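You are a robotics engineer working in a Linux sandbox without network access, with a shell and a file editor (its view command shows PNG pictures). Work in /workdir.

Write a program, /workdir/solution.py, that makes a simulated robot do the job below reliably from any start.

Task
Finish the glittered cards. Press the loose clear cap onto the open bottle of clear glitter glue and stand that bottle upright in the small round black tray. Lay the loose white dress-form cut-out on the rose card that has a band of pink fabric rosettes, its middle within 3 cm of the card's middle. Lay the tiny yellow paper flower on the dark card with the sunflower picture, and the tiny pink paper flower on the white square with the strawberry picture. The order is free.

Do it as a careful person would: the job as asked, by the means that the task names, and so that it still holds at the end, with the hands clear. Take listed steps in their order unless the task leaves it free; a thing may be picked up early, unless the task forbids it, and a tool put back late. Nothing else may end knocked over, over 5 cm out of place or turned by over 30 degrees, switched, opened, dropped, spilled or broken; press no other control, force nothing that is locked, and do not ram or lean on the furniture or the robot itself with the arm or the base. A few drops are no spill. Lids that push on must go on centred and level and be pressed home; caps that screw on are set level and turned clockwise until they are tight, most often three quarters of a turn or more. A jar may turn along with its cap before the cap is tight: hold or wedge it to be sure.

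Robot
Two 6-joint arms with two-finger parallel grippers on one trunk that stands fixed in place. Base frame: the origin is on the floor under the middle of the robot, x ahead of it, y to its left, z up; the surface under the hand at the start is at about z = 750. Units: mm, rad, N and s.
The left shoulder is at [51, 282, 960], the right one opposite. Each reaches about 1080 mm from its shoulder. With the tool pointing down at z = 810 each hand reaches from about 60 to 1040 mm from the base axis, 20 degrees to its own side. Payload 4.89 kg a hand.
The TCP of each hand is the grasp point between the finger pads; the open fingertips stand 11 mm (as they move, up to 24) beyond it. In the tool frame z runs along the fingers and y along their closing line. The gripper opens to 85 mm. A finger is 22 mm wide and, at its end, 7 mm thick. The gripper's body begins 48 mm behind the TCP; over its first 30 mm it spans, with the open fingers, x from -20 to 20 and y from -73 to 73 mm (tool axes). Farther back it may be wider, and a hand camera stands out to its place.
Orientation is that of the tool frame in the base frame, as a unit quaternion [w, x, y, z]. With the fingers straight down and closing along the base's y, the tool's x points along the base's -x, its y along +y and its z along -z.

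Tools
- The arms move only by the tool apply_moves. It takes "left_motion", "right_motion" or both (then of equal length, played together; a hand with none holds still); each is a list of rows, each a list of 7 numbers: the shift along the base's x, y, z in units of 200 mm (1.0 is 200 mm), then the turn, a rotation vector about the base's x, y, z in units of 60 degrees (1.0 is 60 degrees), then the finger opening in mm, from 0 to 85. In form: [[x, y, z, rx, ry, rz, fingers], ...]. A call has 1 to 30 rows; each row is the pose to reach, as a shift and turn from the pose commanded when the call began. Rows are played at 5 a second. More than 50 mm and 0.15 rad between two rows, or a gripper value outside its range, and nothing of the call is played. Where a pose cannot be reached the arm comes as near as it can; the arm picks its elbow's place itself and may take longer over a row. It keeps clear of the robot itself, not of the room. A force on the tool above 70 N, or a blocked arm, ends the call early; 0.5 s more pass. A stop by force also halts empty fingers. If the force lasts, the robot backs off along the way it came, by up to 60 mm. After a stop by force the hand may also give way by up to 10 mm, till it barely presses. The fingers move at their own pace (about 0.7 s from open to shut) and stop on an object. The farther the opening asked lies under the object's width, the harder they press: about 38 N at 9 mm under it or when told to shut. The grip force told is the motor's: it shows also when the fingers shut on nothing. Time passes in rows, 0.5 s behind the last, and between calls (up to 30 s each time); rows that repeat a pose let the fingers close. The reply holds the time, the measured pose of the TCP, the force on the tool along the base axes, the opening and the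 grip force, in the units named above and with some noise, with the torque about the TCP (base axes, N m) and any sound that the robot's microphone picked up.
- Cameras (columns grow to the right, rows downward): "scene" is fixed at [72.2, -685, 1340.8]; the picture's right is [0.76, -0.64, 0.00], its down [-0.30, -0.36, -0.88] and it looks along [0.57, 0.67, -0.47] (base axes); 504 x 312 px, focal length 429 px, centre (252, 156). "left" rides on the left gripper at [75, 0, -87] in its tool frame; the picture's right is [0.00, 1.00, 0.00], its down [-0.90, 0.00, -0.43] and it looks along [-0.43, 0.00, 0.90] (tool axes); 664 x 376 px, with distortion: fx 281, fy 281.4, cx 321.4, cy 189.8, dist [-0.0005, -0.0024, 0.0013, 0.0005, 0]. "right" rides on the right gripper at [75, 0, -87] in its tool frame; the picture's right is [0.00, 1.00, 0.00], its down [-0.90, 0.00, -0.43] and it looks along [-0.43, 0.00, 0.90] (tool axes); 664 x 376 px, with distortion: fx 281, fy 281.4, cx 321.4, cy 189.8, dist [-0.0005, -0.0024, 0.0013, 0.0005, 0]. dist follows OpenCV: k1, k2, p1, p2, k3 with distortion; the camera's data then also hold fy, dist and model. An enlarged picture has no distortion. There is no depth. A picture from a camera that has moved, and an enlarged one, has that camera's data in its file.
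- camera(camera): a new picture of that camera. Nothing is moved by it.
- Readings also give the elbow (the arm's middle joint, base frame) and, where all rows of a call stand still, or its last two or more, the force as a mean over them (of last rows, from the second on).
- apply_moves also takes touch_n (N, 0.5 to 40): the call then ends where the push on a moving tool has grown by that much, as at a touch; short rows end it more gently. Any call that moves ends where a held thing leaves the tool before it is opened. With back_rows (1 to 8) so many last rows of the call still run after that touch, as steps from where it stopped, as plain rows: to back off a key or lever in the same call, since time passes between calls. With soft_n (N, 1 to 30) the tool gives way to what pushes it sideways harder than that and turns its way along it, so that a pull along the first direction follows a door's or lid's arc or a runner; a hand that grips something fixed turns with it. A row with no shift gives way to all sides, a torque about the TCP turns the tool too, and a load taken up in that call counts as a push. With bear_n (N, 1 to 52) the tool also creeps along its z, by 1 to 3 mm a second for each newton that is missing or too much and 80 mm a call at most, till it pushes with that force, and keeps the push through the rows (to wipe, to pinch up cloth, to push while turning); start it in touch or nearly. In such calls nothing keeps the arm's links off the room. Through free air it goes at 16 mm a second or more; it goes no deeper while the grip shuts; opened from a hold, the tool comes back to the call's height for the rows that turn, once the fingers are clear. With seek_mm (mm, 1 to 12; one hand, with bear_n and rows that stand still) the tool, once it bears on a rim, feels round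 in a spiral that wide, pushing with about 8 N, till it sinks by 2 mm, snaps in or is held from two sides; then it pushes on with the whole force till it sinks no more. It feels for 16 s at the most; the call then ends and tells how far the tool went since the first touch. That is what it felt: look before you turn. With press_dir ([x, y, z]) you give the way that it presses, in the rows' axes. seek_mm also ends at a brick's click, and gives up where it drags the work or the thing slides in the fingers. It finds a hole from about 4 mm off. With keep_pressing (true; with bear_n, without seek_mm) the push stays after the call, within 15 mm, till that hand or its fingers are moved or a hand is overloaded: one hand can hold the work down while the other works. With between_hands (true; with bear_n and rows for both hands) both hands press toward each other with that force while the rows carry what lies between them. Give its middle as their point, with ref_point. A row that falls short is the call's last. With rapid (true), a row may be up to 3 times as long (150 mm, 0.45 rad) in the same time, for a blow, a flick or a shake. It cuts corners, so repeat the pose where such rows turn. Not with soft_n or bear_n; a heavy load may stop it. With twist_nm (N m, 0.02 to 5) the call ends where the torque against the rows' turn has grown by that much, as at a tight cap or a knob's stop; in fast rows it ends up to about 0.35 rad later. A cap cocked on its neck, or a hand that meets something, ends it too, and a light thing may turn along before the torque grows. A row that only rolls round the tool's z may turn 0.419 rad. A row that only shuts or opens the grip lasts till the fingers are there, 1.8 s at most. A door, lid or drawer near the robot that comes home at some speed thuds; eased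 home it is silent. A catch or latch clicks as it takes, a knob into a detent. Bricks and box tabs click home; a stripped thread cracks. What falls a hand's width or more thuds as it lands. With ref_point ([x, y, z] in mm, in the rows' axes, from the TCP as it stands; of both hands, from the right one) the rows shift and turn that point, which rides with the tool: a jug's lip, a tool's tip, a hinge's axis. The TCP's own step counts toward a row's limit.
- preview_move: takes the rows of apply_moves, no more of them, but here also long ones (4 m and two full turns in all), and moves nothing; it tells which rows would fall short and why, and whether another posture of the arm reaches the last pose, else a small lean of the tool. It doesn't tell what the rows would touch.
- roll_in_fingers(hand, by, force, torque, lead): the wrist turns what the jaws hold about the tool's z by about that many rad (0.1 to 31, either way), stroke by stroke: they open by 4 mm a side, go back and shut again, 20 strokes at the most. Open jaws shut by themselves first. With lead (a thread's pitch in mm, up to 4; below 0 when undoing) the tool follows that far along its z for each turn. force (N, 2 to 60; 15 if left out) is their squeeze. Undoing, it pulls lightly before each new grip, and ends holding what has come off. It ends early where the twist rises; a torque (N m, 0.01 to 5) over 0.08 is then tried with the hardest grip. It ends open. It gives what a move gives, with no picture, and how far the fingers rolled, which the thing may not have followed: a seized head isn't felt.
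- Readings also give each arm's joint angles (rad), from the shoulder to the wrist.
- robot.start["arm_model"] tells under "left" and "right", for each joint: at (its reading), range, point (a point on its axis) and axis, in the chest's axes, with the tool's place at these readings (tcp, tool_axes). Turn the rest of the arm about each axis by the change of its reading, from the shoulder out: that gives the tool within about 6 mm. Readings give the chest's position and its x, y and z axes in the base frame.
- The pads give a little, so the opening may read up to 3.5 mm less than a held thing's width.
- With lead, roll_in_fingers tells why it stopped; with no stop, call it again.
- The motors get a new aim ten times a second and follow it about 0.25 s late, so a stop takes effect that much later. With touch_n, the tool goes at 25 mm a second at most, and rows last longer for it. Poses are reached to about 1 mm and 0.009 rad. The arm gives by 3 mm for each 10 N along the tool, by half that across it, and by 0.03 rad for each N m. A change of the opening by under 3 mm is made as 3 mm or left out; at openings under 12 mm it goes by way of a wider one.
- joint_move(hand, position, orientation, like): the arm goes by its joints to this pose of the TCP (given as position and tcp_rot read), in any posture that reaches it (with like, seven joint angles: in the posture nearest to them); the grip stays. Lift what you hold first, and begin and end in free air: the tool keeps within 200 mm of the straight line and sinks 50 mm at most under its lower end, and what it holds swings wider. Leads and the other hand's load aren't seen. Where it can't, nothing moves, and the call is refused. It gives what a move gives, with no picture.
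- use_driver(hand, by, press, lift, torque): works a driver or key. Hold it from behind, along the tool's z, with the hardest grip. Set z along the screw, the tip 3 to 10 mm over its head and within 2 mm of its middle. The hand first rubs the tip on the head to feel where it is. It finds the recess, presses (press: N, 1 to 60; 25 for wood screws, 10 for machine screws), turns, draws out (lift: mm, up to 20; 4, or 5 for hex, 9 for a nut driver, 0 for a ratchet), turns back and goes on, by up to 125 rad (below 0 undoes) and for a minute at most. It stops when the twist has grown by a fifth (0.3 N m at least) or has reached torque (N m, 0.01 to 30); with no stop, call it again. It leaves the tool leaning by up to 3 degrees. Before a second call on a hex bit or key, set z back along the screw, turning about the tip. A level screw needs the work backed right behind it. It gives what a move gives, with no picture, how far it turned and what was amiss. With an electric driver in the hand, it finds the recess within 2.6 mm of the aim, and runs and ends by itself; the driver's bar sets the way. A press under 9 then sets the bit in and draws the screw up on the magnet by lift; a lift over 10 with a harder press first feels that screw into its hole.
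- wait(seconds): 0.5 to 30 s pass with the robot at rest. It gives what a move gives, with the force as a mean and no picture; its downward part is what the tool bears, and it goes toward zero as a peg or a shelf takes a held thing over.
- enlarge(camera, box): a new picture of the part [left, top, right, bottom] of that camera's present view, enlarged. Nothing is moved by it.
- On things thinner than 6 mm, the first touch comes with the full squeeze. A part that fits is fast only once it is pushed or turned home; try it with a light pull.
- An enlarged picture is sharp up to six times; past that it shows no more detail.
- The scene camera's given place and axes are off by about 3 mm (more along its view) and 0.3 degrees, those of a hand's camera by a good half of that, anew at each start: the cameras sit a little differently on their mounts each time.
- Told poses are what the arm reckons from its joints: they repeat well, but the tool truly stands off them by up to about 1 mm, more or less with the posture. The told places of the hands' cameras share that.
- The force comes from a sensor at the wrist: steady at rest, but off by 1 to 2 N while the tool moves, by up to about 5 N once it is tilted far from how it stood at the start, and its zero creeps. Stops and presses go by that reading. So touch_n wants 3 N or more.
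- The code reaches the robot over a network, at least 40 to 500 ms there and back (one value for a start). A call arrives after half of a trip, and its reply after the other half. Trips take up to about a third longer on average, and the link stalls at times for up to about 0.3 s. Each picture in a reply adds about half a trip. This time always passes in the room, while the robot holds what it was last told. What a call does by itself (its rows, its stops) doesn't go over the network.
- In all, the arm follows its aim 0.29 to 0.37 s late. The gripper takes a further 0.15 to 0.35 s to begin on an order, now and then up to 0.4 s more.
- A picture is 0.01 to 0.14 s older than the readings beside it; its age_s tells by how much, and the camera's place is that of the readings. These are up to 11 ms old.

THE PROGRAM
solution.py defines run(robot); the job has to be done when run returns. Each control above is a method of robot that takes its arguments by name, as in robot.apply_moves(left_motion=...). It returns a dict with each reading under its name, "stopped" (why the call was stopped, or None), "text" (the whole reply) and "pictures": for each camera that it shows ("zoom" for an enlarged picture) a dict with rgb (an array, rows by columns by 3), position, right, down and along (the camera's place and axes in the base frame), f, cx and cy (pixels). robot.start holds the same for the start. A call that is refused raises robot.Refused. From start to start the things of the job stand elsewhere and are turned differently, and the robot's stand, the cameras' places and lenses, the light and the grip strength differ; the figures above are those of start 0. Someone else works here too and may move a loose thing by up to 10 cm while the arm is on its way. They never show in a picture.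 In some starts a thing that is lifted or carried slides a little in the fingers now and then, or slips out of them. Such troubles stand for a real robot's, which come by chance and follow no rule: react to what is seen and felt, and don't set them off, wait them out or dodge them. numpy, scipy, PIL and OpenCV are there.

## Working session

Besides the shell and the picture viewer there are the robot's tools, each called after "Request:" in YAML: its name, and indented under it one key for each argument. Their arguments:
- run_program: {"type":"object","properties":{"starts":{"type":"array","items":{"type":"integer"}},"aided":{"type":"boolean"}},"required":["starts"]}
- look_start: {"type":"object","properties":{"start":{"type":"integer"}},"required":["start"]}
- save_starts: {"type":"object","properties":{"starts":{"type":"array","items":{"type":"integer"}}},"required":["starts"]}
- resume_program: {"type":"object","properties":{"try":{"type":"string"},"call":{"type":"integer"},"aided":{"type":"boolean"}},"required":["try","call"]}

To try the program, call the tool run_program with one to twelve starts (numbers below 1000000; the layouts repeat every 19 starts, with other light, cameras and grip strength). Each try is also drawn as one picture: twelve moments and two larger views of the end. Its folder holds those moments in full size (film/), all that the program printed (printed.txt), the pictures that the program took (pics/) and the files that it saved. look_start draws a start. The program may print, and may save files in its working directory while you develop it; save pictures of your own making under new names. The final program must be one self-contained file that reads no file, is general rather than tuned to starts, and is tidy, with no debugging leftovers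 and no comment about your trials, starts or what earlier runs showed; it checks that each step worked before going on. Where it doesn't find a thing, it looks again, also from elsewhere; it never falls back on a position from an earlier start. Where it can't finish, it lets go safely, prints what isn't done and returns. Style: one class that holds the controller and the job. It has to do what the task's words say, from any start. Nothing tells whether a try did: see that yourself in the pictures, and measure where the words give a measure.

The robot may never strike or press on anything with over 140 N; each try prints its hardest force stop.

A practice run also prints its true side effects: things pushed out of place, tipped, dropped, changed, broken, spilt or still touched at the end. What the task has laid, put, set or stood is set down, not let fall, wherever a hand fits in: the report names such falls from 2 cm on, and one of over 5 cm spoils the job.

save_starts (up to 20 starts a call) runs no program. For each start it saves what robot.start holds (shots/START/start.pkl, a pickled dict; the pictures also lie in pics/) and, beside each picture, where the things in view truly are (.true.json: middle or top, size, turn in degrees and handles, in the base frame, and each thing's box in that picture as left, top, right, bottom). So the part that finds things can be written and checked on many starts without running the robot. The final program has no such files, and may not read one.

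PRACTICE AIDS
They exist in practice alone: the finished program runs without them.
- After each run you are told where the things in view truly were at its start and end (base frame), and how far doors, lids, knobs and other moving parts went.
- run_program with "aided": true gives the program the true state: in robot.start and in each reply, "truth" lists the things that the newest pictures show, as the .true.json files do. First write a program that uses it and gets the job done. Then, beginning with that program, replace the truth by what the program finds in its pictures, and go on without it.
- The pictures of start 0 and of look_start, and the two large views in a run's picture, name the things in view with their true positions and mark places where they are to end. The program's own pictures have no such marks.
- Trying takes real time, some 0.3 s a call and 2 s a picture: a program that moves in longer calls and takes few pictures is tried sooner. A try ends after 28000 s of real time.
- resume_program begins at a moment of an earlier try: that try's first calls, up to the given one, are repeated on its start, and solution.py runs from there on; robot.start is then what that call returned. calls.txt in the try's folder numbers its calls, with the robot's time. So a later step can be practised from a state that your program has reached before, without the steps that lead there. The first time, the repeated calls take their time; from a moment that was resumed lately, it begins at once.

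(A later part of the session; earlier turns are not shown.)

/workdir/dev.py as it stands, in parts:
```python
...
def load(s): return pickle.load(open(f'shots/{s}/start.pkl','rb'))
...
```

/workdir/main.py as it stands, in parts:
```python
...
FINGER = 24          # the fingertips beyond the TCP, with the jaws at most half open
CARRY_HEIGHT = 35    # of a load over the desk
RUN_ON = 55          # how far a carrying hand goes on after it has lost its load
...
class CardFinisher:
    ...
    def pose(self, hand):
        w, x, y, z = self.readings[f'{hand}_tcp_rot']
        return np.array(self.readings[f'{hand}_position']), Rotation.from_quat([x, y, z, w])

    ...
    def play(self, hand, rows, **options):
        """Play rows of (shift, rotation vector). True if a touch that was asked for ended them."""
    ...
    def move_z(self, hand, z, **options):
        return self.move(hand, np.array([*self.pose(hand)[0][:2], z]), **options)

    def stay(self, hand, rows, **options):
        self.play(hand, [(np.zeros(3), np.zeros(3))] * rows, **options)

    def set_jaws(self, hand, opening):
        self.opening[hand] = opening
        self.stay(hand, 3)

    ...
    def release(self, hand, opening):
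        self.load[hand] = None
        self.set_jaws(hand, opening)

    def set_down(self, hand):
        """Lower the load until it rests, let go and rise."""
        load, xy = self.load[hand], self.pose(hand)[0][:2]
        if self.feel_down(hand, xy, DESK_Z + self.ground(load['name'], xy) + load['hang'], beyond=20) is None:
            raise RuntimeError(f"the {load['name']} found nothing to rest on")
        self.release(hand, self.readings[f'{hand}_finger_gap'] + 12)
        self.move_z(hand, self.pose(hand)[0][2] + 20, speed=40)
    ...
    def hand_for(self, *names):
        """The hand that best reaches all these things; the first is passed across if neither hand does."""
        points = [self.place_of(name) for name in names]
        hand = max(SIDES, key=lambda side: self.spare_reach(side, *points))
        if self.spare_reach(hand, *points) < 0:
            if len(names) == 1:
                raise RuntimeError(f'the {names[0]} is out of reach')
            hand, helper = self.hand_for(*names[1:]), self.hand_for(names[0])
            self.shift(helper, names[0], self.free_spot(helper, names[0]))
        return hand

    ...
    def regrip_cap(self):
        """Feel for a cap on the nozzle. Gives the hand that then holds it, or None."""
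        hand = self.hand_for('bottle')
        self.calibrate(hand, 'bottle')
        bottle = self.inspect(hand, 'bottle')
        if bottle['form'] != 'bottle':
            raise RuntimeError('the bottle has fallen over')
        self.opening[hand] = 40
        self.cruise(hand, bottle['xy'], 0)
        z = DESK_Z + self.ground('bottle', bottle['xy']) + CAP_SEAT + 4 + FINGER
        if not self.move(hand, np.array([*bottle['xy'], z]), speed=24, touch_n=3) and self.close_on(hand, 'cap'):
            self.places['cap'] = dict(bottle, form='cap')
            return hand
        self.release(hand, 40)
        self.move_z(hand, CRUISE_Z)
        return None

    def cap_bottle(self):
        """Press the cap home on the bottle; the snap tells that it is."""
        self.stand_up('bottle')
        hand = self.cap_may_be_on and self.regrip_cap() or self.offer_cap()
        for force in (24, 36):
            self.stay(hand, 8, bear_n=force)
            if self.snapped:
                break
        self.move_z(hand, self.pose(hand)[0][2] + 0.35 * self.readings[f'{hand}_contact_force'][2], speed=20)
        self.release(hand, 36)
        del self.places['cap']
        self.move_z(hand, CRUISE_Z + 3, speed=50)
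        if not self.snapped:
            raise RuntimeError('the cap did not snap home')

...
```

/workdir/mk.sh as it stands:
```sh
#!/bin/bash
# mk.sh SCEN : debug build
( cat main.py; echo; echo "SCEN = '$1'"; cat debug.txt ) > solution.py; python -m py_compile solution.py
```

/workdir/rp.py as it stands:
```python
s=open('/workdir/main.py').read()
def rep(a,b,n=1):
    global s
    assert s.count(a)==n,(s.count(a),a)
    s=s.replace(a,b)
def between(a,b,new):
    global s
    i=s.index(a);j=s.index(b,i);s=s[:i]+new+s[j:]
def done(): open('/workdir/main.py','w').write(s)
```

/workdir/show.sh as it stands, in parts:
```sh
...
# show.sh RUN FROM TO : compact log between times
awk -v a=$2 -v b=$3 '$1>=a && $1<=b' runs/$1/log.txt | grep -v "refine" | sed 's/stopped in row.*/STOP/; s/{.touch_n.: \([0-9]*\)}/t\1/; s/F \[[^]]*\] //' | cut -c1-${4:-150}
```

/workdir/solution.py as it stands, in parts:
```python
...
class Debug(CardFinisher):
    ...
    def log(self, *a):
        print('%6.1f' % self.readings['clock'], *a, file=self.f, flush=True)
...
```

Request:
run_program:
  starts: [16,15]
  aided: true

```text
start 16: the program ran to its end; ended at 415 s after 201 calls; force stops 0; side effects: none; picture: runs/023_start16/film.png
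truly, at the start (base frame, mm): glitter glue bottle middle [283.0, -249.0, 791.0], turned 39.0 degrees; paint tray top [784.0, 117.0, 757.0], turned -90.0 degrees; chipboard dress form middle [438.0, 30.0, 752.0], turned -90.0 degrees; rose card middle [725.0, -22.0, 758.0], turned -74.0 degrees; paper flower middle [480.0, -70.0, 753.0], turned -90.0 degrees; sunflower card middle [658.0, -149.0, 751.0], turned -92.0 degrees; paper flower middle [380.0, -70.0, 753.0], turned -90.0 degrees; strawberry card topper middle [776.0, -234.0, 750.0], turned -100.0 degrees; left trim rosette middle [661.0, -1.0, 760.0]; blush rosette middle [722.0, 190.0, 786.0]; chipboard tag middle [710.0, 127.0, 756.0], turned -90.0 degrees; powder jar lid middle [728.0, 180.0, 776.0], turned -90.0 degrees; chipboard ring middle [725.0, 113.0, 756.0], turned -90.0 degrees; middle trim rosette middle [671.0, -37.0, 761.0]; front flap middle [722.0, -16.0, 760.0], turned to -0.0 degrees (shut 0.0, open 175.0); embossing powder jar middle [728.0, 180.0, 766.0], turned -90.0 degrees
truly, at the end (base frame, mm): glitter glue bottle middle [783.0, 118.0, 798.0], turned 37.0 degrees; paint tray top [784.0, 117.0, 757.0], turned -90.0 degrees; chipboard dress form middle [438.0, 30.0, 752.0], turned -90.0 degrees; rose card middle [725.0, -22.0, 758.0], turned -74.0 degrees; paper flower middle [480.0, -70.0, 753.0], turned -90.0 degrees; sunflower card middle [658.0, -149.0, 751.0], turned -92.0 degrees; paper flower middle [380.0, -70.0, 753.0], turned -90.0 degrees; strawberry card topper middle [776.0, -234.0, 750.0], turned -100.0 degrees; glitter glue cap middle [783.0, 118.0, 832.0], turned -88.0 degrees; paint tray middle [784.0, 117.0, 761.0], turned -90.0 degrees; control key middle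 [843.0, 74.0, 770.0], slid to -0.0 (shut 0.0, open 3.0); glitter pot lid middle [787.0, 188.0, 771.0], turned -90.0 degrees; shift key middle [863.0, 65.0, 770.0], slid to -0.0 (shut 0.0, open 3.0); fn key middle [843.0, 49.0, 770.0], slid to -0.0 (shut 0.0, open 3.0); silver glitter pot middle [787.0, 188.0, 761.0], turned -90.0 degrees; caps lock key middle [882.0, 70.0, 770.0], slid to -0.0 (shut 0.0, open 3.0)
truly, parts that move: front flap turns from 0 (shut) to 175 (open) degrees: -0 at the start, -0 to -0 on the way, -0 at the end; punch lever turns from 0 (shut) to 20 (open) degrees: -0 at the start, -0 to -0 on the way, -0 at the end; punch ram slides from 0 (shut) to 16 (open) mm: -0 at the start, -0 to -0 on the way, -0 at the end; control key slides from 0 (shut) to 3 (open) mm: -0 at the start, -0 to -0 on the way, -0 at the end; fn key slides from 0 (shut) to 3 (open) mm: -0 at the start, -0 to -0 on the way, -0 at the end; shift key slides from 0 (shut) to 3 (open) mm: -0 at the start, -0 to -0 on the way, -0 at the end; scale on key slides from 0 (shut) to 1 (open) mm: -0 at the start, -0 to -0 on the way, -0 at the end; caps lock key slides from 0 (shut) to 3 (open) mm: -0 at the start, -0 to -0 on the way, -0 at the end
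Setback: the right hand cannot reach [ 288. -245.  851.].
Setback: the right hand cannot reach [ 400. -249.  853.].
Setback: the right hand cannot reach [ 399. -250.  852.].
Setback: the right hand cannot reach [ 397. -250.  853.].
Setback: the right hand cannot reach [ 395. -251.  852.].
Setback: the cap did not snap home.
Setback: the right hand cannot reach [ 394. -251.  852.].
Setback: the right hand cannot reach [ 392. -251.  852.].
Setback: the right hand cannot reach [ 391. -253.  852.].
Setback: the right hand cannot reach [ 388. -253.  852.].

start 15: the program ran to its end; ended at 215 s after 90 calls; force stops 0; side effects: none; picture: runs/023_start15/film.png
truly, at the start (base frame, mm): glitter glue bottle middle [402.0, -334.0, 791.0], turned 174.0 degrees; paint tray top [834.0, 117.0, 757.0], turned -90.0 degrees; chipboard dress form middle [488.0, 30.0, 752.0], turned -90.0 degrees; paper flower middle [530.0, -70.0, 753.0], turned -90.0 degrees; sunflower card middle [708.0, -149.0, 751.0], turned -92.0 degrees; paper flower middle [430.0, -70.0, 753.0], turned -90.0 degrees; strawberry card topper middle [826.0, -234.0, 750.0], turned -100.0 degrees; left trim rosette middle [711.0, -1.0, 760.0]; paper pad middle [614.0, 196.0, 752.0], turned -109.0 degrees; middle trim rosette middle [721.0, -37.0, 761.0]; card kit pack middle [662.0, 221.0, 756.0], turned -109.0 degrees; right trim rosette middle [733.0, -74.0, 762.0]; chipboard tag middle [760.0, 127.0, 756.0], turned -90.0 degrees; front flap middle [772.0, -16.0, 760.0], turned to -0.0 degrees (shut 0.0, open 175.0); blush rosette middle [772.0, 190.0, 786.0]; chipboard ring middle [775.0, 113.0, 756.0], turned -90.0 degrees
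truly, at the end (base frame, mm): glitter glue bottle middle [832.0, 119.0, 798.0], turned 173.0 degrees; paint tray top [834.0, 117.0, 757.0], turned -90.0 degrees; chipboard dress form middle [488.0, 30.0, 752.0], turned -90.0 degrees; rose card middle [775.0, -22.0, 758.0], turned -74.0 degrees; paper flower middle [530.0, -70.0, 753.0], turned -90.0 degrees; sunflower card middle [708.0, -149.0, 751.0], turned -92.0 degrees; strawberry card topper middle [826.0, -234.0, 750.0], turned -100.0 degrees; glitter glue cap middle [832.0, 119.0, 832.0], turned -93.0 degrees; paint tray middle [834.0, 117.0, 761.0], turned -90.0 degrees; control key middle [893.0, 74.0, 770.0], slid to -0.0 (shut 0.0, open 3.0); glitter pot lid middle [837.0, 189.0, 771.0], turned -90.0 degrees; fn key middle [893.0, 49.0, 770.0], slid to -0.0 (shut 0.0, open 3.0); shift key middle [913.0, 65.0, 770.0], slid to -0.0 (shut 0.0, open 3.0); silver glitter pot middle [837.0, 188.0, 761.0], turned -90.0 degrees; powder jar lid middle [778.0, 180.0, 776.0], turned -90.0 degrees; blush rosette middle [772.0, 190.0, 786.0]
truly, parts that move: front flap turns from 0 (shut) to 175 (open) degrees: -0 at the start, -0 to -0 on the way, -0 at the end; punch lever turns from 0 (shut) to 20 (open) degrees: -0 at the start, -0 to -0 on the way, -0 at the end; punch ram slides from 0 (shut) to 16 (open) mm: -0 at the start, -0 to -0 on the way, -0 at the end; control key slides from 0 (shut) to 3 (open) mm: -0 at the start, -0 to -0 on the way, -0 at the end; fn key slides from 0 (shut) to 3 (open) mm: -0 at the start, -0 to -0 on the way, -0 at the end; shift key slides from 0 (shut) to 3 (open) mm: -0 at the start, -0 to -0 on the way, -0 at the end; scale on key slides from 0 (shut) to 1 (open) mm: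 -0 at the start, -0 to -0 on the way, -0 at the end
Setback: the right hand cannot reach [ 406. -332.  852.].
```

```bash
cd /workdir; f(){ awk -v a=$2 -v b=$3 '$1>=a && $1<=b' runs/$1/log.txt | grep -v "refine\|look" | sed 's/stopped in row.*/STOP/; s/{.touch_n.: \([0-9]*\)}/t\1/; s/r glue cap/cap/; s/lue bottle/bottle/; s/^ *//; s/   */ /g' | cut -c1-140; }; grep -n "TROUBLE" runs/023_start16/log.txt | cut -c1-40 | head -3; f 023_start16 74 135 | head -60; grep -n "TROUBLE" runs/023_start15/log.txt | cut -c1-40
```

```text
74: 103.3 TROUBLE RuntimeError('the righ
116: 137.5 TROUBLE RuntimeError('the rig
145: 165.4 TROUBLE RuntimeError('the rig
77.1 r 20 t3 [400.5, -250.1, 782.3] [-0.0, 0.0] F [0.0, 0.8, 0.2] gap 30.4 0.1 
79.6 r 15 t3 [400.2, -250.3, 773.8] [-0.0, 0.0] F [0.3, 0.4, 0.4] gap 30.4 0.0 STOP
80.8 r 1 [399.9, -250.1, 776.8] [-0.0, 0.0] F [0.2, 0.2, -0.3] gap 30.4 0.0 
83.0 r 3 [400.0, -250.0, 776.9] [-0.0, 0.0] F [0.0, 0.6, -0.7] gap 13.6 33.3 
83.0 TRUE cap [400, -251, 761] -90.0 5
85.0 r 5 [399.7, -250.5, 875.1] [-0.0, 0.0] F [0.3, 0.6, -0.5] gap 13.6 33.5 
85.0 TRUE cap [400, -251, 860] -90.0 6
86.9 r 5 [302.1, -250.9, 874.1] [-0.0, 0.0] F [0.3, 0.3, -0.1] gap 13.6 33.2 
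86.9 TRUE cap [302, -252, 859] -90.0 6
86.9 MEASURE bottle [282.0, -250.0] -> bottle [282.8, -249.2] 0 0.79
88.7 r 1 [282.7, -248.9, 875.7] [-0.0, 0.0] F [0.5, 0.5, -0.1] gap 13.6 33.4 
88.7 TRUE cap [283, -250, 860] -90.0 5
88.7 MEASURE held cap [283.0, -249.0] -> held cap [282.2, -250.4] 0 0.74
88.7 OFFSET [-0.47204813 0.00377646]
88.7 HARNESS miss4
90.3 r 1 [285.5, -245.7, 869.8] [-0.0, 0.0] F [-0.3, 0.1, -0.2] gap 13.6 33.2 
90.3 TRUE cap [285, -247, 855] -90.0 6
91.5 r 1 t3 [286.1, -246.0, 866.8] [-0.0, 0.0] F [0.4, 0.7, 0.3] gap 13.6 33.7 
91.5 TRUE cap [286, -247, 851] -90.0 6
96.4 r 24 t3 [285.9, -246.2, 842.6] [-0.0, 0.0] F [0.2, 0.5, 1.5] gap 13.6 33.5 STOP
96.4 TRUE bottle [286, -247, 791] 36.0 0; cap [286, -247, 827] -90.0 5
99.0 r 8 {'bear_n': 24} [287.1, -246.1, 840.5] [-0.0, 0.0] F [-1.6, 0.7, 22.9] gap 13.6 33.3 ['heard: snap']
99.0 TRUE bottle [287, -246, 791] 35.0 1; cap [287, -247, 825] -90.0 2
101.6 r 8 {'bear_n': 36} [288.2, -245.4, 839.2] [-0.0, 0.0] F [-2.7, -0.6, 35.0] gap 14.0 33.8 
101.6 TRUE bottle [288, -246, 791] 35.0 1; cap [288, -246, 825] -90.0 1
101.6 HARNESS deaf
103.3 r 4 [285.6, -246.3, 839.7] [-0.0, 0.0] F [0.8, 0.4, 1.1] gap 14.0 33.9 
103.3 TRUE bottle [285, -247, 791] 36.0 1; cap [286, -247, 826] -90.0 2
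103.3 TROUBLE RuntimeError('the right hand cannot reach [ 288. -245. 851.]')
104.7 r 2 [285.4, -246.5, 874.5] [-0.0, 0.0] F [0.4, 0.3, -0.6] gap 14.0 34.3 
104.7 TRUE bottle [284, -247, 826] 36.0 2; cap [285, -247, 861] -90.0 2
106.8 r 5 [400.5, -249.6, 874.8] [-0.0, 0.0] F [0.3, 0.5, -0.1] gap 14.0 34.3 
106.8 TRUE bottle [400, -250, 826] 36.0 2; cap [401, -250, 861] -90.0 2
109.5 r 19 t3 [400.3, -249.6, 839.7] [-0.0, 0.0] F [-0.2, 0.1, 1.0] gap 14.0 34.0 STOP
109.5 TRUE bottle [400, -250, 792] 36.0 1; cap [400, -250, 826] -90.0 1
111.5 r 3 [400.3, -249.6, 839.7] [-0.0, -0.0] F [0.1, 0.1, -0.1] gap 25.6 0.0 
111.5 TRUE bottle [399, -250, 791] 35.0 0; cap [399, -250, 826] -90.0 0
113.1 r 3 [400.2, -249.4, 859.5] [-0.0, -0.0] F [0.4, 0.3, -0.2] gap 25.6 0.0 
114.2 r 1 [400.1, -249.6, 875.3] [-0.0, -0.0] F [0.0, 0.3, -0.1] gap 25.6 0.0 
114.2 BIAS {'right': array([-1.37067765, 0.58743328])}
115.8 r 3 [303.3, -249.2, 874.6] [-0.0, -0.0] F [0.3, 0.3, -0.2] gap 25.6 0.0 
115.8 MEASURE bottle [283.0, -249.0] -> None
117.7 r 1 [279.6, -249.9, 875.5] [0.0, 0.0] F [0.1, 0.4, -0.1] gap 25.6 0.0 
121.2 r 5 [445.2, -248.8, 874.3] [0.0, 0.0] F [0.1, 0.5, 0.1] gap 25.6 0.1 
121.2 MEASURE bottle [425.0, -249.0] -> bottle [398.8, -249.8] 0 0.83
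123.2 r 1 [418.6, -249.7, 875.7] [0.0, 0.0] F [0.1, 0.4, 0.2] gap 25.6 0.1 
123.2 MEASURE bottle [399.0, -250.0] -> bottle [398.4, -249.8] 0 0.78
126.0 r 1 [398.5, -250.0, 874.9] [0.0, 0.0] F [0.6, 0.2, -0.1] gap 39.6 0.1 
128.4 r 7 t3 [398.5, -250.2, 843.1] [0.0, 0.0] F [0.3, 0.4, 0.4] gap 39.6 0.0 
130.6 r 3 [398.6, -250.2, 843.1] [0.0, 0.0] F [-0.1, 0.2, 0.2] gap 13.2 30.3 
130.6 TRUE bottle [398, -250, 791] 36.0 1; cap [398, -250, 826] -90.0 1
133.1 r 8 {'bear_n': 24} [399.7, -249.4, 841.9] [0.0, 0.0] F [-1.2, 0.6, 23.9] gap 13.2 29.8 
133.1 TRUE bottle [399, -250, 791] 35.0 1; cap [400, -250, 825] -90.0 1
74: 100.1 TROUBLE RuntimeError('the righ
```

```bash
cd /workdir; python - <<'EOF'
from rp import *
rep("""        for force in (24, 36):
            self.stay(hand, 8, bear_n=force)
            if self.snapped:
                break
        self.move_z(hand, self.pose(hand)[0][2] + 0.35 * self.readings[f'{hand}_contact_force'][2], speed=20)
        self.release(hand, 36)
        del self.places['cap']
""","""        self.load[hand] = None
        self.places.pop('cap', None)
        for force in (24, 36):
            self.stay(hand, 8, bear_n=force)
            if self.snapped:
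                break
        self.play(hand, [(np.array([0, 0, ARM_GIVE * force * share]), np.zeros(3)) for share in (0.3, 0.7, 1)])
        self.set_jaws(hand, 36)
""")
rep("""            self.places['cap'] = dict(bottle, form='cap')
            return hand""","""            return hand""")
rep("""CARRY_HEIGHT = 35 ""","""ARM_GIVE = 0.33      # along the tool, in mm for each newton
CARRY_HEIGHT = 35 """)
done()
EOF
./mk.sh "miss3,deaf,capyaw,bottle,yellow,moved rose card,moved cap,moved dress form"
```

```text
(no output)
```

Request:
run_program:
  starts: [35,32,34,29]
  aided: true

```text
start 35: the program ran to its end; ended at 559 s after 304 calls; force stops 0; side effects: none; picture: runs/024_start35/film.png
truly, at the start (base frame, mm): glitter glue bottle middle [283.0, -249.0, 791.0], turned 39.0 degrees; paint tray top [784.0, 117.0, 757.0], turned -90.0 degrees; chipboard dress form middle [438.0, 30.0, 752.0], turned -90.0 degrees; rose card middle [725.0, -22.0, 758.0], turned -74.0 degrees; paper flower middle [480.0, -70.0, 753.0], turned -90.0 degrees; sunflower card middle [658.0, -149.0, 751.0], turned -92.0 degrees; paper flower middle [380.0, -70.0, 753.0], turned -90.0 degrees; strawberry card topper middle [776.0, -234.0, 750.0], turned -100.0 degrees; chiffon rosette middle [508.0, -381.0, 755.0]; old card front middle [605.0, -465.0, 750.0], turned -94.0 degrees; chiffon rosette middle [517.0, -320.0, 755.0]; paper pad middle [564.0, 196.0, 752.0], turned -109.0 degrees; coloured pencil middle [678.0, -371.0, 753.0], turned -168.0 degrees; glitter glue cap middle [788.0, -375.0, 826.0], turned -102.0 degrees; card kit pack middle [612.0, 221.0, 756.0], turned -109.0 degrees; glitter glue cap middle [800.0, -435.0, 826.0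], turned -102.0 degrees
truly, at the end (base frame, mm): glitter glue bottle middle [783.0, 116.0, 798.0], turned 10.0 degrees; paint tray top [784.0, 117.0, 757.0], turned -90.0 degrees; rose card middle [726.0, -22.0, 758.0], turned -74.0 degrees; sunflower card middle [658.0, -149.0, 751.0], turned -92.0 degrees; paper flower middle [776.0, -235.0, 754.0], turned -91.0 degrees; strawberry card topper middle [776.0, -234.0, 750.0], turned -100.0 degrees; chiffon ribbon middle [512.0, -648.0, 750.0], its own corners [[484.0, -536.0, 750.0], [484.0, -758.0, 751.0], [534.0, -760.0, 750.0], [534.0, -538.0, 750.0]], 100% lying open; card blank middle [575.0, 610.0, 750.0], turned -4.0 degrees; crumpled paper scrap middle [569.0, -750.0, 761.0]; card strip middle [555.0, 465.0, 750.0], turned -86.0 degrees; chiffon rosette middle [508.0, -381.0, 755.0]; rubber stamp middle [630.0, -710.0, 763.0], turned -95.0 degrees; old card front middle [605.0, -465.0, 750.0], turned -94.0 degrees; bead dish middle [640.0, 735.0, 766.0], turned -90.0 degrees; chiffon rosette middle [517.0, -320.0, 755.0]; rubber stamp middle [620.0, -805.0, 763.0], turned -82.0 degrees
truly, parts that move: punch lever turns from 0 (shut) to 20 (open) degrees: -0 at the start, -0 to -0 on the way, -0 at the end; punch ram slides from 0 (shut) to 16 (open) mm: -0 at the start, -0 to -0 on the way, -0 at the end; control key slides from 0 (shut) to 3 (open) mm: -0 at the start, -0 to -0 on the way, -0 at the end; fn key slides from 0 (shut) to 3 (open) mm: -0 at the start, -0 to -0 on the way, -0 at the end; shift key slides from 0 (shut) to 3 (open) mm: -0 at the start, -0 to -0 on the way, -0 at the end; scale on key slides from 0 (shut) to 1 (open) mm: -0 at the start, -0 to -0 on the way, -0 at the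 end; caps lock key slides from 0 (shut) to 3 (open) mm: -0 at the start, -0 to -0 on the way, -0 at the end; front flap turns from 0 (shut) to 175 (open) degrees: -0 at the start, -0 to -0 on the way, -0 at the end
Setback: the cap did not snap home.
Setback: the cap did not snap home.
Setback: the cap did not snap home.
Setback: the cap did not snap home.
Setback: the cap did not snap home.
Setback: the cap did not snap home.
Setback: the cap did not snap home.
Setback: the bottle slipped out of the fingers.
Setback: the bottle has fallen over.
Setback: the yellow flower slipped out of the fingers.

start 32: the program ran to its end; ended at 858 s after 453 calls; force stops 0; side effects: paper flower was let fall 3 cm into its place; picture: runs/024_start32/film.png
truly, at the start (base frame, mm): glitter glue bottle middle [569.0, -202.0, 791.0], turned 66.0 degrees; paint tray top [884.0, 167.0, 757.0], turned -90.0 degrees; chipboard dress form middle [538.0, 80.0, 752.0], turned -90.0 degrees; rose card middle [825.0, 28.0, 758.0], turned -74.0 degrees; paper flower middle [580.0, -20.0, 753.0], turned -90.0 degrees; sunflower card middle [758.0, -99.0, 751.0], turned -92.0 degrees; paper flower middle [480.0, -20.0, 753.0], turned -90.0 degrees; strawberry card topper middle [876.0, -184.0, 750.0], turned -100.0 degrees; chiffon rosette middle [608.0, -331.0, 755.0]; paper pad middle [664.0, 246.0, 752.0], turned -110.0 degrees; punch lever middle [718.0, 425.0, 806.0], turned to -0.0 degrees (shut 0.0, open 20.0); card kit pack middle [712.0, 271.0, 756.0], turned -110.0 degrees; chiffon rosette middle [616.0, -270.0, 755.0]; old card front middle [705.0, -415.0, 750.0], turned -94.0 degrees; cream rosette middle [786.0, 273.0, 767.0]; blush rosette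 middle [822.0, 240.0, 786.0]
truly, at the end (base frame, mm): glitter glue bottle middle [895.0, 162.0, 798.0], turned -102.0 degrees; paint tray top [890.0, 165.0, 757.0], turned -88.0 degrees; chipboard dress form middle [838.0, 11.0, 763.0], turned -75.0 degrees; paper flower middle [742.0, -87.0, 755.0], turned -90.0 degrees; sunflower card middle [758.0, -99.0, 751.0], turned -92.0 degrees; paper flower middle [876.0, -184.0, 753.0], turned -90.0 degrees; strawberry card topper middle [876.0, -184.0, 750.0], turned -100.0 degrees; chiffon ribbon middle [612.0, -598.0, 750.0], its own corners [[584.0, -486.0, 750.0], [584.0, -708.0, 751.0], [634.0, -711.0, 750.0], [634.0, -488.0, 750.0]], 100% lying open; felt wiper middle [625.0, -770.0, 765.0], turned -80.0 degrees
truly, parts that move: punch lever turns from 0 (shut) to 20 (open) degrees: -0 at the start, -0 to -0 on the way, -0 at the end; punch ram slides from 0 (shut) to 16 (open) mm: -0 at the start, -0 to -0 on the way, -0 at the end; front flap turns from 0 (shut) to 175 (open) degrees: -0 at the start, -0 to -0 on the way, -0 at the end; control key slides from 0 (shut) to 3 (open) mm: -0 at the start, -0 to -0 on the way, -0 at the end; fn key slides from 0 (shut) to 3 (open) mm: -0 at the start, -0 to -0 on the way, -0 at the end; shift key slides from 0 (shut) to 3 (open) mm: -0 at the start, -0 to -0 on the way, -0 at the end; caps lock key slides from 0 (shut) to 3 (open) mm: -0 at the start, -0 to -0 on the way, -0 at the end; scale on key slides from 0 (shut) to 1 (open) mm: -0 at the start, -0 to -0 on the way, -0 at the end
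Setback: the cap did not snap home.
Setback: the cap did not snap home.
Setback: the cap did not snap home.
Setback: the cap did not snap home.
Setback: the cap did not snap home.
Setback: the cap did not snap home.
Setback: the cap did not snap home.
Setback: the cap did not snap home.
Setback: the cap did not snap home.
Setback: the cap did not snap home.
Setback: the bottle slipped out of the fingers.
Setback: the bottle has fallen over.
Setback: the yellow flower slipped out of the fingers.
Setback: the cap did not snap home.
Setback: the cap did not snap home.
Setback: the cap did not snap home.
Setback: the cap did not snap home.
Setback: the cap did not snap home.
Setback: the cap did not snap home.
Setback: the cap did not snap home.
Setback: the cap did not snap home.
Setback: the cap did not snap home.
Setback: the cap did not snap home.
Not done: the cap is not on the bottle.

start 34: the program ran to its end; ended at 1029 s after 674 calls; force stops 0; side effects: flower yellow is still touched; picture: runs/024_start34/film.png
truly, at the start (base frame, mm): glitter glue bottle middle [402.0, -334.0, 791.0], turned 174.0 degrees; paint tray top [834.0, 117.0, 757.0], turned -90.0 degrees; chipboard dress form middle [488.0, 30.0, 752.0], turned -90.0 degrees; rose card middle [775.0, -22.0, 758.0], turned -74.0 degrees; paper flower middle [530.0, -70.0, 753.0], turned -90.0 degrees; sunflower card middle [708.0, -149.0, 751.0], turned -92.0 degrees; paper flower middle [430.0, -70.0, 753.0], turned -90.0 degrees; strawberry card topper middle [826.0, -234.0, 750.0], turned -100.0 degrees; chiffon rosette middle [558.0, -381.0, 755.0]; chiffon rosette middle [567.0, -320.0, 755.0]; old card front middle [655.0, -465.0, 750.0], turned -94.0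 degrees; glitter glue cap middle [450.0, -250.0, 760.0], turned -90.0 degrees; paper pad middle [614.0, 196.0, 752.0], turned -109.0 degrees; chiffon ribbon middle [562.0, -648.0, 750.0], its own corners [[534.0, -536.0, 750.0], [534.0, -758.0, 751.0], [584.0, -760.0, 750.0], [584.0, -538.0, 750.0]], 100% lying open; card kit pack middle [662.0, 221.0, 756.0], turned -109.0 degrees; coloured pencil middle [728.0, -371.0, 753.0], turned -168.0 degrees
truly, at the end (base frame, mm): glitter glue bottle middle [833.0, 116.0, 798.0], turned 171.0 degrees; paint tray top [834.0, 117.0, 757.0], turned -90.0 degrees; chipboard dress form middle [786.0, -37.0, 762.0], turned -75.0 degrees; rose card middle [776.0, -22.0, 758.0], turned -74.0 degrees; paper flower middle [275.0, -580.0, 973.0], turned -179.0 degrees; sunflower card middle [708.0, -149.0, 751.0], turned -91.0 degrees; paper flower middle [277.0, -585.0, 970.0], turned 180.0 degrees; strawberry card topper middle [826.0, -234.0, 750.0], turned -100.0 degrees; chiffon ribbon middle [562.0, -648.0, 750.0], its own corners [[534.0, -536.0, 750.0], [534.0, -758.0, 751.0], [584.0, -760.0, 750.0], [584.0, -538.0, 750.0]], 100% lying open; bead tub middle [580.0, 740.0, 778.0], turned -90.0 degrees; card blank middle [625.0, 610.0, 750.0], turned -4.0 degrees; felt wiper middle [575.0, -820.0, 765.0], turned -80.0 degrees; crumpled paper scrap middle [619.0, -750.0, 761.0]; card strip middle [605.0, 465.0, 750.0], turned -86.0 degrees; chiffon rosette middle [558.0, -381.0, 755.0]
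truly, parts that move: punch lever turns from 0 (shut) to 20 (open) degrees: -0 at the start, -0 to -0 on the way, -0 at the end; punch ram slides from 0 (shut) to 16 (open) mm: -0 at the start, -0 to -0 on the way, -0 at the end; control key slides from 0 (shut) to 3 (open) mm: -0 at the start, -0 to -0 on the way, -0 at the end; shift key slides from 0 (shut) to 3 (open) mm: -0 at the start, -0 to -0 on the way, -0 at the end; fn key slides from 0 (shut) to 3 (open) mm: -0 at the start, -0 to -0 on the way, -0 at the end; caps lock key slides from 0 (shut) to 3 (open) mm: -0 at the start, -0 to -0 on the way, -0 at the end; scale on key slides from 0 (shut) to 1 (open) mm: -0 at the start, -0 to -0 on the way, -0 at the end; front flap turns from 0 (shut) to 175 (open) degrees: -0 at the start, -0 to -0 on the way, -0 at the end
Setback: the bottle slipped out of the fingers.
Setback: the bottle has fallen over.
Setback: the yellow flower slipped out of the fingers.
Setback: the jaws missed the yellow flower.
Setback: the jaws missed the yellow flower.
Setback: the jaws missed the yellow flower.
Setback: the jaws missed the yellow flower.
Setback: the jaws missed the yellow flower.
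Setback: the jaws missed the yellow flower.
Setback: the jaws missed the yellow flower.
Setback: the yellow flower is not where it was seen.
Setback: the yellow flower is not where it was seen.
Setback: the jaws missed the pink flower.
Setback: the jaws missed the pink flower.
Setback: the pink flower is not where it was seen.
Setback: the pink flower is not where it was seen.
Setback: the pink flower is not where it was seen.
Setback: the pink flower is not where it was seen.
Setback: the pink flower is not where it was seen.
Setback: the pink flower was not found.
Setback: the yellow flower was not found.
Setback: the pink flower is not where it was seen.
Setback: the pink flower was not found.
Not done: the yellow flower is not on the sunflower card.
Not done: the pink flower is not on the strawberry square.

start 29: the program ran to its end; ended at 1308 s after 709 calls; force stops 0; side effects: flower pink is still touched; picture: runs/024_start29/film.png
truly, at the start (base frame, mm): glitter glue bottle middle [543.0, -112.0, 791.0], turned -145.0 degrees; paint tray top [884.0, 67.0, 757.0], turned -90.0 degrees; chipboard dress form middle [538.0, -20.0, 752.0], turned -90.0 degrees; paper flower middle [580.0, -120.0, 753.0], turned -90.0 degrees; sunflower card middle [758.0, -199.0, 751.0], turned -92.0 degrees; paper flower middle [480.0, -120.0, 753.0], turned -90.0 degrees; strawberry card topper middle [876.0, -284.0, 750.0], turned -100.0 degrees; glitter glue cap middle [500.0, -300.0, 760.0], turned -90.0 degrees; paper pad middle [664.0, 146.0, 752.0], turned -109.0 degrees; chiffon rosette middle [617.0, -370.0, 755.0]; chiffon rosette middle [608.0, -431.0, 755.0]; card kit pack middle [712.0, 171.0, 756.0], turned -109.0 degrees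; left trim rosette middle [761.0, -51.0, 760.0]; blush rosette middle [822.0, 140.0, 786.0]; cream rosette middle [786.0, 173.0, 767.0]; powder jar lid middle [828.0, 130.0, 776.0], turned -90.0 degrees
truly, at the end (base frame, mm): glitter glue bottle middle [893.0, 69.0, 798.0], turned 3.0 degrees; paint tray top [889.0, 67.0, 757.0], turned -90.0 degrees; chipboard dress form middle [835.0, -88.0, 762.0], turned -74.0 degrees; rose card middle [825.0, -72.0, 758.0], turned -74.0 degrees; paper flower middle [758.0, -201.0, 755.0], turned -91.0 degrees; sunflower card middle [758.0, -199.0, 751.0], turned -92.0 degrees; paper flower middle [295.0, -571.0, 964.0], turned -26.0 degrees; strawberry card topper middle [876.0, -284.0, 750.0], turned -100.0 degrees; chiffon ribbon middle [612.0, -698.0, 750.0], its own corners [[584.0, -586.0, 750.0], [584.0, -808.0, 751.0], [634.0, -810.0, 750.0], [634.0, -588.0, 750.0]], 100% lying open; chiffon rosette middle [608.0, -431.0, 755.0]
truly, parts that move: punch lever turns from 0 (shut) to 20 (open) degrees: -0 at the start, -0 to -0 on the way, -0 at the end; punch ram slides from 0 (shut) to 16 (open) mm: -0 at the start, -0 to -0 on the way, -0 at the end; front flap turns from 0 (shut) to 175 (open) degrees: -0 at the start, -0 to -0 on the way, -0 at the end; control key slides from 0 (shut) to 3 (open) mm: -0 at the start, -0 to -0 on the way, -0 at the end; fn key slides from 0 (shut) to 3 (open) mm: -0 at the start, -0 to -0 on the way, -0 at the end; shift key slides from 0 (shut) to 3 (open) mm: -0 at the start, -0 to -0 on the way, -0 at the end; altgr key slides from 0 (shut) to 3 (open) mm: -0 at the start, -0 to -0 on the way, -0 at the end; opt key slides from 0 (shut) to 3 (open) mm: -0 at the start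, -0 to -0 on the way, -0 at the end
etback: the cap did not snap home.
Setback: the cap did not snap home.
Setback: the cap did not snap home.
Setback: the cap did not snap home.
Setback: the cap did not snap home.
Setback: the cap did not snap home.
Setback: the cap did not snap home.
Setback: the cap did not snap home.
Setback: the cap did not snap home.
Setback: the bottle slipped out of the fingers.
Setback: the bottle has fallen over.
Setback: the yellow flower slipped out of the fingers.
Setback: the pink flower slipped out of the fingers.
Setback: the right hand was stopped: stopped in row 3 (right hand): the held thing left the tool; the commanded pose is now the measured one.
Setback: the jaws missed the pink flower.
Setback: the right hand was stopped: stopped in row 3 (right hand): the held thing left the tool; the commanded pose is now the measured one.
Setback: the jaws missed the pink flower.
Setback: the right hand was stopped: stopped in row 3 (right hand): the held thing left the tool; the commanded pose is now the measured one.
Setback: the jaws missed the pink flower.
Setback: the jaws missed the pink flower.
Setback: the jaws missed the pink flower.
Setback: the jaws missed the pink flower.
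Setback: the cap did not snap home.
Setback: the cap did not snap home.
Setback: the cap did not snap home.
Setback: the cap did not snap home.
Setback: the cap did not snap home.
Setback: the cap did not snap home.
Setback: the cap did not snap home.
Setback: the cap did not snap home.
Setback: the cap did not snap home.
Setback: the cap did not snap home.
Setback: the jaws missed the pink flower.
Setback: the right hand was stopped: stopped in row 3 (right hand): the held thing left the tool; the commanded pose is now the measured one.
Setback: the jaws missed the pink flower.
Setback: the right hand was stopped: stopped in row 3 (right hand): the held thing left the tool; the commanded pose is now the measured one.
Setback: the right hand was stopped: stopped in row 3 (right hand): the held thing left the tool; the commanded pose is now the measured one.
Setback: the right hand was stopped: stopped in row 3 (right hand): the held thing left the tool; the commanded pose is now the measured one.
Setback: the jaws missed the pink flower.
Setback: the pink flower is not where it was seen.
Setback: the pink flower is not where it was seen.
Setback: the pink flower is not where it was seen.
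Not done: the cap is not on the bottle.
Not done: the pink flower is not on the strawberry square.
```

```bash
cd /workdir; cat > f.sh <<'EOF'
#!/bin/bash
awk -v a=$2 -v b=$3 '$1>=a && $1<=b' runs/$1/log.txt | grep -v "refine${4:-\|look}" | sed 's/stopped in row.*/STOP/; s/{.touch_n.: \([0-9]*\)}/t\1/; s/r glue cap/cap/; s/lue bottle/bottle/; s/per flower/fl/g; s/RuntimeError//; s/\.0\([],]\)/\1/g; s/^ *//; s/   */ /g' | cut -c1-130
EOF
chmod +x f.sh; grep -n "HARNESS yellow" runs/024_start34/log.txt; t=$(grep "HARNESS yellow" runs/024_start34/log.txt | awk '{print $1}'); ./f.sh 024_start34 $t $(echo "$t+62" | bc) | head -70
```

```text
337: 322.9 HARNESS yellowbash: bc: command not found
```

```bash
cd /workdir; ./f.sh 024_start34 318 385 | head -70
```

```text
320.1 r 15 t3 [531.6, -68.6, 773.6] [0, 0] F [-0.1, 0.2, 1.2] gap 36.5 0.0 STOP
321.0 r 1 [531.7, -68.7, 775.8] [0, -0] F [-0.2, 1.1, 0.5] gap 36.5 0.1 
322.9 r 3 [531.5, -68.6, 776] [0, -0] F [-0.3, 0.3, 0.4] gap 19.7 18.9 
322.9 TRUE fl [530, -69, 753] -90.0 0
322.9 HARNESS yellow
324.5 r 4 [531.7, -68.7, 810.2] [0, -0] F [-0.1, 0.4, 0.3] gap 19.7 19.4 
324.5 TRUE fl [530, -69, 787] -90.0 0
326.7 r 8 [670.5, -133.4, 810.4] [0, -0] F [-0.4, 0.5, 0.7] gap 13.9 0.0 STOP
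326.7 TRUE fl [646, -107, 752] -58.0 0
326.7 TROUBLE ('the yellow flower slipped out of the fingers')
328.6 r 3 [670.6, -133.2, 810.5] [0, 0] F [-0.6, 0.6, 0.3] gap 49.9 0.0 
330.6 r 6 [670.3, -133.4, 875.1] [0, 0] F [0.1, 0.4, 0.1] gap 49.9 0.0 
330.6 DELIVER yellow flower
331.8 r 2 [729.7, -150.4, 874.9] [0, 0] F [-0.3, 0.2, 0.9] gap 49.9 0.0 
331.8 MEASURE sunflower card [710, -150] -> sunflower card [709.8, -149.8] -1 0.88
333.5 r 3 [641.1, -110.1, 874.8] [0, 0] F [0.2, 0.1, 0.4] gap 84.7 0.1 
333.5 MEASURE yellow flower [621, -110] -> yellow flower [647.5, -105.9] 24 0.77
334.8 r 1 [667.6, -105.6, 875.5] [0, 0] F [-0.3, 0.5, 0.5] gap 84.7 0.0 
334.8 MEASURE yellow flower [648, -106] -> yellow flower [647.7, -105.9] 14 0.94
336.6 r 1 [647.3, -106.4, 875] [0, 0] F [0, 0.1, 0.4] gap 35.7 0.1 
341.3 r 20 t3 [647.7, -105.9, 781.7] [0, 0] F [0.3, 0.8, 0.9] gap 35.7 0.1 
343.5 r 15 t3 [647.9, -105.9, 775.8] [0, 0] F [-0.1, 0.3, 1.7] gap 36.0 0.4 STOP
343.5 TRUE lower card [708, -149, 752] -91.0 0
344.4 r 1 [647.8, -105.8, 777.9] [-0, 0] F [-0.4, 0.6, 0.4] gap 36.0 0.0 
344.4 TRUE dress form [787, -37, 762] -75.0 5
346.2 r 3 [647.8, -105.8, 777.9] [-0, 0] F [-0.4, 0.5, 0.4] gap 13.9 0.0 
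346.2 TRUE fl [646, -106, 755] -56.0 32
346.2 TROUBLE ('the jaws missed the yellow flower')
348.1 r 3 [647.8, -105.8, 777.9] [-0, 0] F [-0.3, 0.8, 0.3] gap 49.9 0.0 
348.1 TRUE fl [646, -105, 752] -62.0 0
350.7 r 9 [647.5, -105.9, 874.9] [-0, 0] F [0, 0.3, 0.2] gap 49.9 0.1 
350.7 DELIVER yellow flower
352.0 r 3 [730.1, -150, 874.5] [-0, 0] F [-0.4, 0.3, 0.5] gap 49.9 0.0 
352.0 MEASURE sunflower card [710, -150] -> sunflower card [708.9, -150.5] 0 0.88
353.6 r 2 [667.1, -105.1, 875.2] [0, 0] F [-0.4, 0.2, 0.2] gap 84.7 0.0 
353.6 MEASURE yellow flower [648, -106] -> yellow flower [648, -103.6] 9 0.89
355.5 r 1 [648.4, -103.7, 875.2] [0, 0] F [0.4, 0.5, 0.4] gap 36.0 0.1 
360.2 r 20 t3 [647.5, -104.2, 781.7] [0, 0] F [0.3, 0.4, 1.1] gap 36.0 0.0 
362.2 r 15 t3 [648, -104, 775.8] [0, 0] F [-0.1, 0.3, 2.2] gap 36.0 0.3 STOP
363.2 r 1 [648.7, -103.3, 777.7] [0, 0] F [-0.1, 0.5, 0.8] gap 36.0 0.2 
363.2 TRUE dress form [786, -37, 763] -75.0 5
364.9 r 3 [648.6, -103.3, 777.6] [0, 0] F [-0.1, 0.4, 0.7] gap 13.9 0.1 
364.9 TRUE fl [646, -103, 755] -60.0 32
364.9 TROUBLE ('the jaws missed the yellow flower')
366.9 r 3 [648.6, -103.3, 777.6] [0, 0] F [0, 0.3, 0.6] gap 49.9 0.1 
369.5 r 9 [648.3, -103.7, 875.6] [0, 0] F [-0.3, 0.2, -0.1] gap 49.9 0.0 
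369.5 DELIVER yellow flower
370.8 r 3 [729.2, -150.3, 874.4] [0, 0] F [-0.5, -0.1, 0.8] gap 49.9 0.0 
370.8 MEASURE sunflower card [709, -150] -> sunflower card [709.1, -149.3] -1 0.88
372.4 r 2 [667.4, -104.1, 874.7] [0, 0] F [-0.1, 0.3, 0.6] gap 84.7 0.0 
372.4 MEASURE yellow flower [648, -104] -> yellow flower [648.2, -103.6] 6 0.92
374.2 r 1 [648.3, -103.5, 875.2] [0, 0] F [-0.5, 0.3, 0.7] gap 36.0 0.1 
379.0 r 20 t3 [648.5, -103.2, 781.8] [0, 0] F [-0.3, 0.2, 0.7] gap 36.0 0.0 
381.0 r 15 t3 [648.4, -103.3, 775.8] [0, 0] F [-0.1, 0.1, 1.9] gap 36.0 0.2 STOP
381.0 TRUE dress form [786, -37, 762] -75.0 5
382.0 r 1 [648.3, -103.3, 777.9] [0, -0] F [-0.2, 0.3, 0.6] gap 36.0 0.1 
383.7 r 3 [648.6, -103.2, 779.9] [0, -0] F [1.2, 1, 4.4] gap 13.9 0.7 
383.7 TRUE fl [647, -103, 752] -68.0 1
383.7 TROUBLE ('the jaws missed the yellow flower')
```

```bash
cd /workdir; ./f.sh 024_start34 385 560 | grep "TRUE fl\|TROUBLE\| r 3 .*gap 1[0-9]\|STOP\|MEASURE.*flower \[" | grep -v "sunflower card" | cut -c1-105 | head -60; echo; grep -n "pink flower slipped" runs/024_start29/log.txt | cut -c1-30
```

```text
386.1 TRUE fl [647, -103, 753] -67.0 0
392.0 MEASURE yellow flower [648, -104] -> yellow flower [648.4, -101.3] 6 0.86
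400.6 r 15 t3 [648.3, -101.3, 775.7] [0, 0] F [-0.3, 0.1, 2] gap 36.5 0.3 STOP
404.1 r 3 [648.9, -100.6, 779.5] [-0, 0] F [-0.8, 0.9, 4.7] gap 13.6 0.1 
404.1 TRUE fl [647, -103, 752] -67.0 2
404.1 TROUBLE ('the jaws missed the yellow flower')
412.1 MEASURE yellow flower [648, -101] -> yellow flower [648.6, -101.3] 4 0.90
421.2 r 15 t3 [648.8, -101.1, 775.7] [0, 0] F [0, -0.1, 1.8] gap 36.5 0.2 STOP
424.5 r 3 [649.1, -101.9, 779.9] [0, 0] F [-0.3, 0.7, 4.5] gap 13.3 0.0 
424.5 TRUE fl [647, -103, 752] -67.0 0
424.5 TROUBLE ('the jaws missed the yellow flower')
432.2 MEASURE yellow flower [649, -101] -> yellow flower [648.2, -101.5] 3 0.93
441.1 r 15 t3 [648.3, -101.6, 775.6] [0, 0] F [0, 0.3, 1.8] gap 36.8 0.3 STOP
444.0 r 3 [648.7, -102, 779.7] [-0, 0] F [-0.7, -1.9, 5.2] gap 13.6 0.8 
444.0 TROUBLE ('the jaws missed the yellow flower')
451.5 MEASURE yellow flower [648, -102] -> yellow flower [648.5, -101.6] 4 0.94
460.3 r 14 t3 [648.3, -101.2, 775.9] [0, 0] F [-0.1, -0.1, 1.5] gap 36.0 0.1 STOP
463.8 r 3 [648.7, -102.1, 777.2] [-0, -0] F [-0.6, -0.1, 0.7] gap 13.6 0.0 
463.8 TRUE fl [647, -100, 757] -59.0 57
463.8 TROUBLE ('the jaws missed the yellow flower')
465.7 TRUE fl [647, -81, 758] -39.0 75
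468.3 TRUE fl [647, -80, 856] -4.0 89
469.6 TRUE fl [727, -127, 855] -3.0 89
471.9 TRUE fl [667, -62, 865] -6.0 88
471.9 MEASURE yellow flower [648, -102] -> None
473.3 TRUE fl [597, -62, 865] -4.0 89
474.7 TRUE fl [556, -7, 865] -4.0 89
476.8 TRUE fl [647, 128, 864] -5.0 89
476.8 MEASURE yellow flower [629, 33] -> None
478.6 TRUE fl [667, -7, 866] -7.0 89
478.6 MEASURE yellow flower [648, -102] -> None
480.4 TRUE fl [556, -117, 864] -10.0 89
482.3 TRUE fl [666, -116, 865] -10.0 89
482.3 MEASURE yellow flower [648, -102] -> None
482.3 TROUBLE ('the yellow flower is not where it was seen')
484.5 TRUE fl [427, -117, 866] -11.0 89
487.8 TRUE fl [277, -579, 970] -11.0 89
493.9 TRUE fl [336, -190, 1010] -15.0 89
496.2 TRUE fl [337, -190, 1010] -16.0 89
498.7 TRUE fl [561, -190, 1009] -3.0 89
500.8 TRUE fl [561, -191, 1009] -2.0 89
502.9 TRUE fl [416, -100, 1011] -147.0 89
506.7 TRUE fl [541, -100, 1009] -3.0 89
509.4 TRUE fl [540, -100, 1009] -3.0 89
512.1 TRUE fl [286, -279, 1010] -167.0 89
514.3 TRUE fl [287, -279, 1010] -163.0 89
516.6 TRUE fl [510, -280, 1009] -2.0 89
520.5 TRUE fl [509, -280, 1009] -3.0 89; cap [850, -435, 826] -102.0 0; bottle [838, -375, 791] -102.0 0
522.3 TRUE fl [395, -261, 865] -174.0 89
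525.0 TRUE fl [725, -109, 865] -171.0 89
527.2 TRUE fl [548, -133, 865] -174.0 89
527.2 MEASURE yellow flower [532, -173] -> None
528.7 TRUE fl [478, -133, 865] -172.0 89
530.5 TRUE fl [568, -53, 865] -167.0 89
530.5 MEASURE yellow flower [552, -93] -> None
532.2 TRUE fl [438, -79, 865] -166.0 89
534.3 TRUE fl [529, 56, 865] -167.0 89
534.3 MEASURE yellow flower [513, -39] -> None
535.5 TRUE fl [551, 57, 864] -163.0 89
535.5 MEASURE yellow flower [534, -38] -> None

610: 574.5 TROUBLE RuntimeErro
```

```bash
cd /workdir; ./f.sh 024_start29 570 660 | grep "TRUE fl\|TROUBLE\| r 3 .*gap 1[0-9]\|STOP\|MEASURE.*flower \[\|TRUE.*card" | grep -v "MEASURE sunflower card" | cut -c1-125 | head -30; grep "look" runs/024_start29/log.txt | awk '$1>574 && $1<590'; grep "look" runs/024_start34/log.txt | awk '$1>333 && $1<336'
```

```text
570.4 TRUE fl [480, -120, 787] -90.0 0
574.5 r 22 [791, -247.9, 810.9] [0, -0] F [-0.1, 0.4, -0.2] gap 14.4 0.1 STOP
574.5 TRUE fl [748, -243, 755] 60.0 180
574.5 TROUBLE ('the pink flower slipped out of the fingers')
582.6 MEASURE pink flower [740, -227] -> pink flower [747.7, -242.5] 63 0.87
583.8 MEASURE pink flower [748, -242] -> pink flower [748.1, -242.5] -9 0.86
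593.1 r 15 t3 [748.6, -242.1, 776] [75, 0] F [-0.5, 0.5, 0.7] gap 36.4 0.0 STOP
596.9 r 3 [748.3, -243.1, 779.8] [75, 0] F [-0.3, -0.2, 2.2] gap 12.8 5.5 STOP
596.9 TROUBLE ('the right hand was stopped: STOP
608.3 MEASURE pink flower [748, -243] -> pink flower [747.7, -242.8] 64 0.87
617.2 r 15 t3 [748, -242.7, 776.2] [75, 0] F [-0.6, -0.2, 0.3] gap 36.4 0.1 STOP
620.1 r 3 [746.9, -243.2, 778.7] [75, -0] F [-0.1, -0.3, 1.1] gap 14.8 0.6 
620.1 TRUE fl [747, -242, 755] 62.0 180
620.1 TROUBLE ('the jaws missed the pink flower')
631.9 MEASURE pink flower [748, -243] -> pink flower [746.6, -242.6] -8 0.84
640.9 r 15 t3 [746.3, -243, 776.1] [75, 0] F [-0.1, 0.4, 0.5] gap 36.0 0.2 STOP
643.6 r 3 [747, -241.9, 777.9] [75, -0] F [-0.2, 0, -0.3] gap 16.4 0.8 STOP
643.6 TRUE fl [746, -242, 755] 63.0 179
643.6 TROUBLE ('the right hand was stopped: STOP
645.3 TRUE fl [746, -242, 755] 63.0 180
655.2 MEASURE pink flower [747, -243] -> pink flower [746.2, -242.4] -8 0.84
 579.3 look 56 right 130 50.4 None
 582.6 look 57 right 70 85.2 None
 583.8 look 58 right 70 85.2 None
 333.5 look 40 right 70 84.7 None
 334.8 look 41 right 70 84.7 None
```

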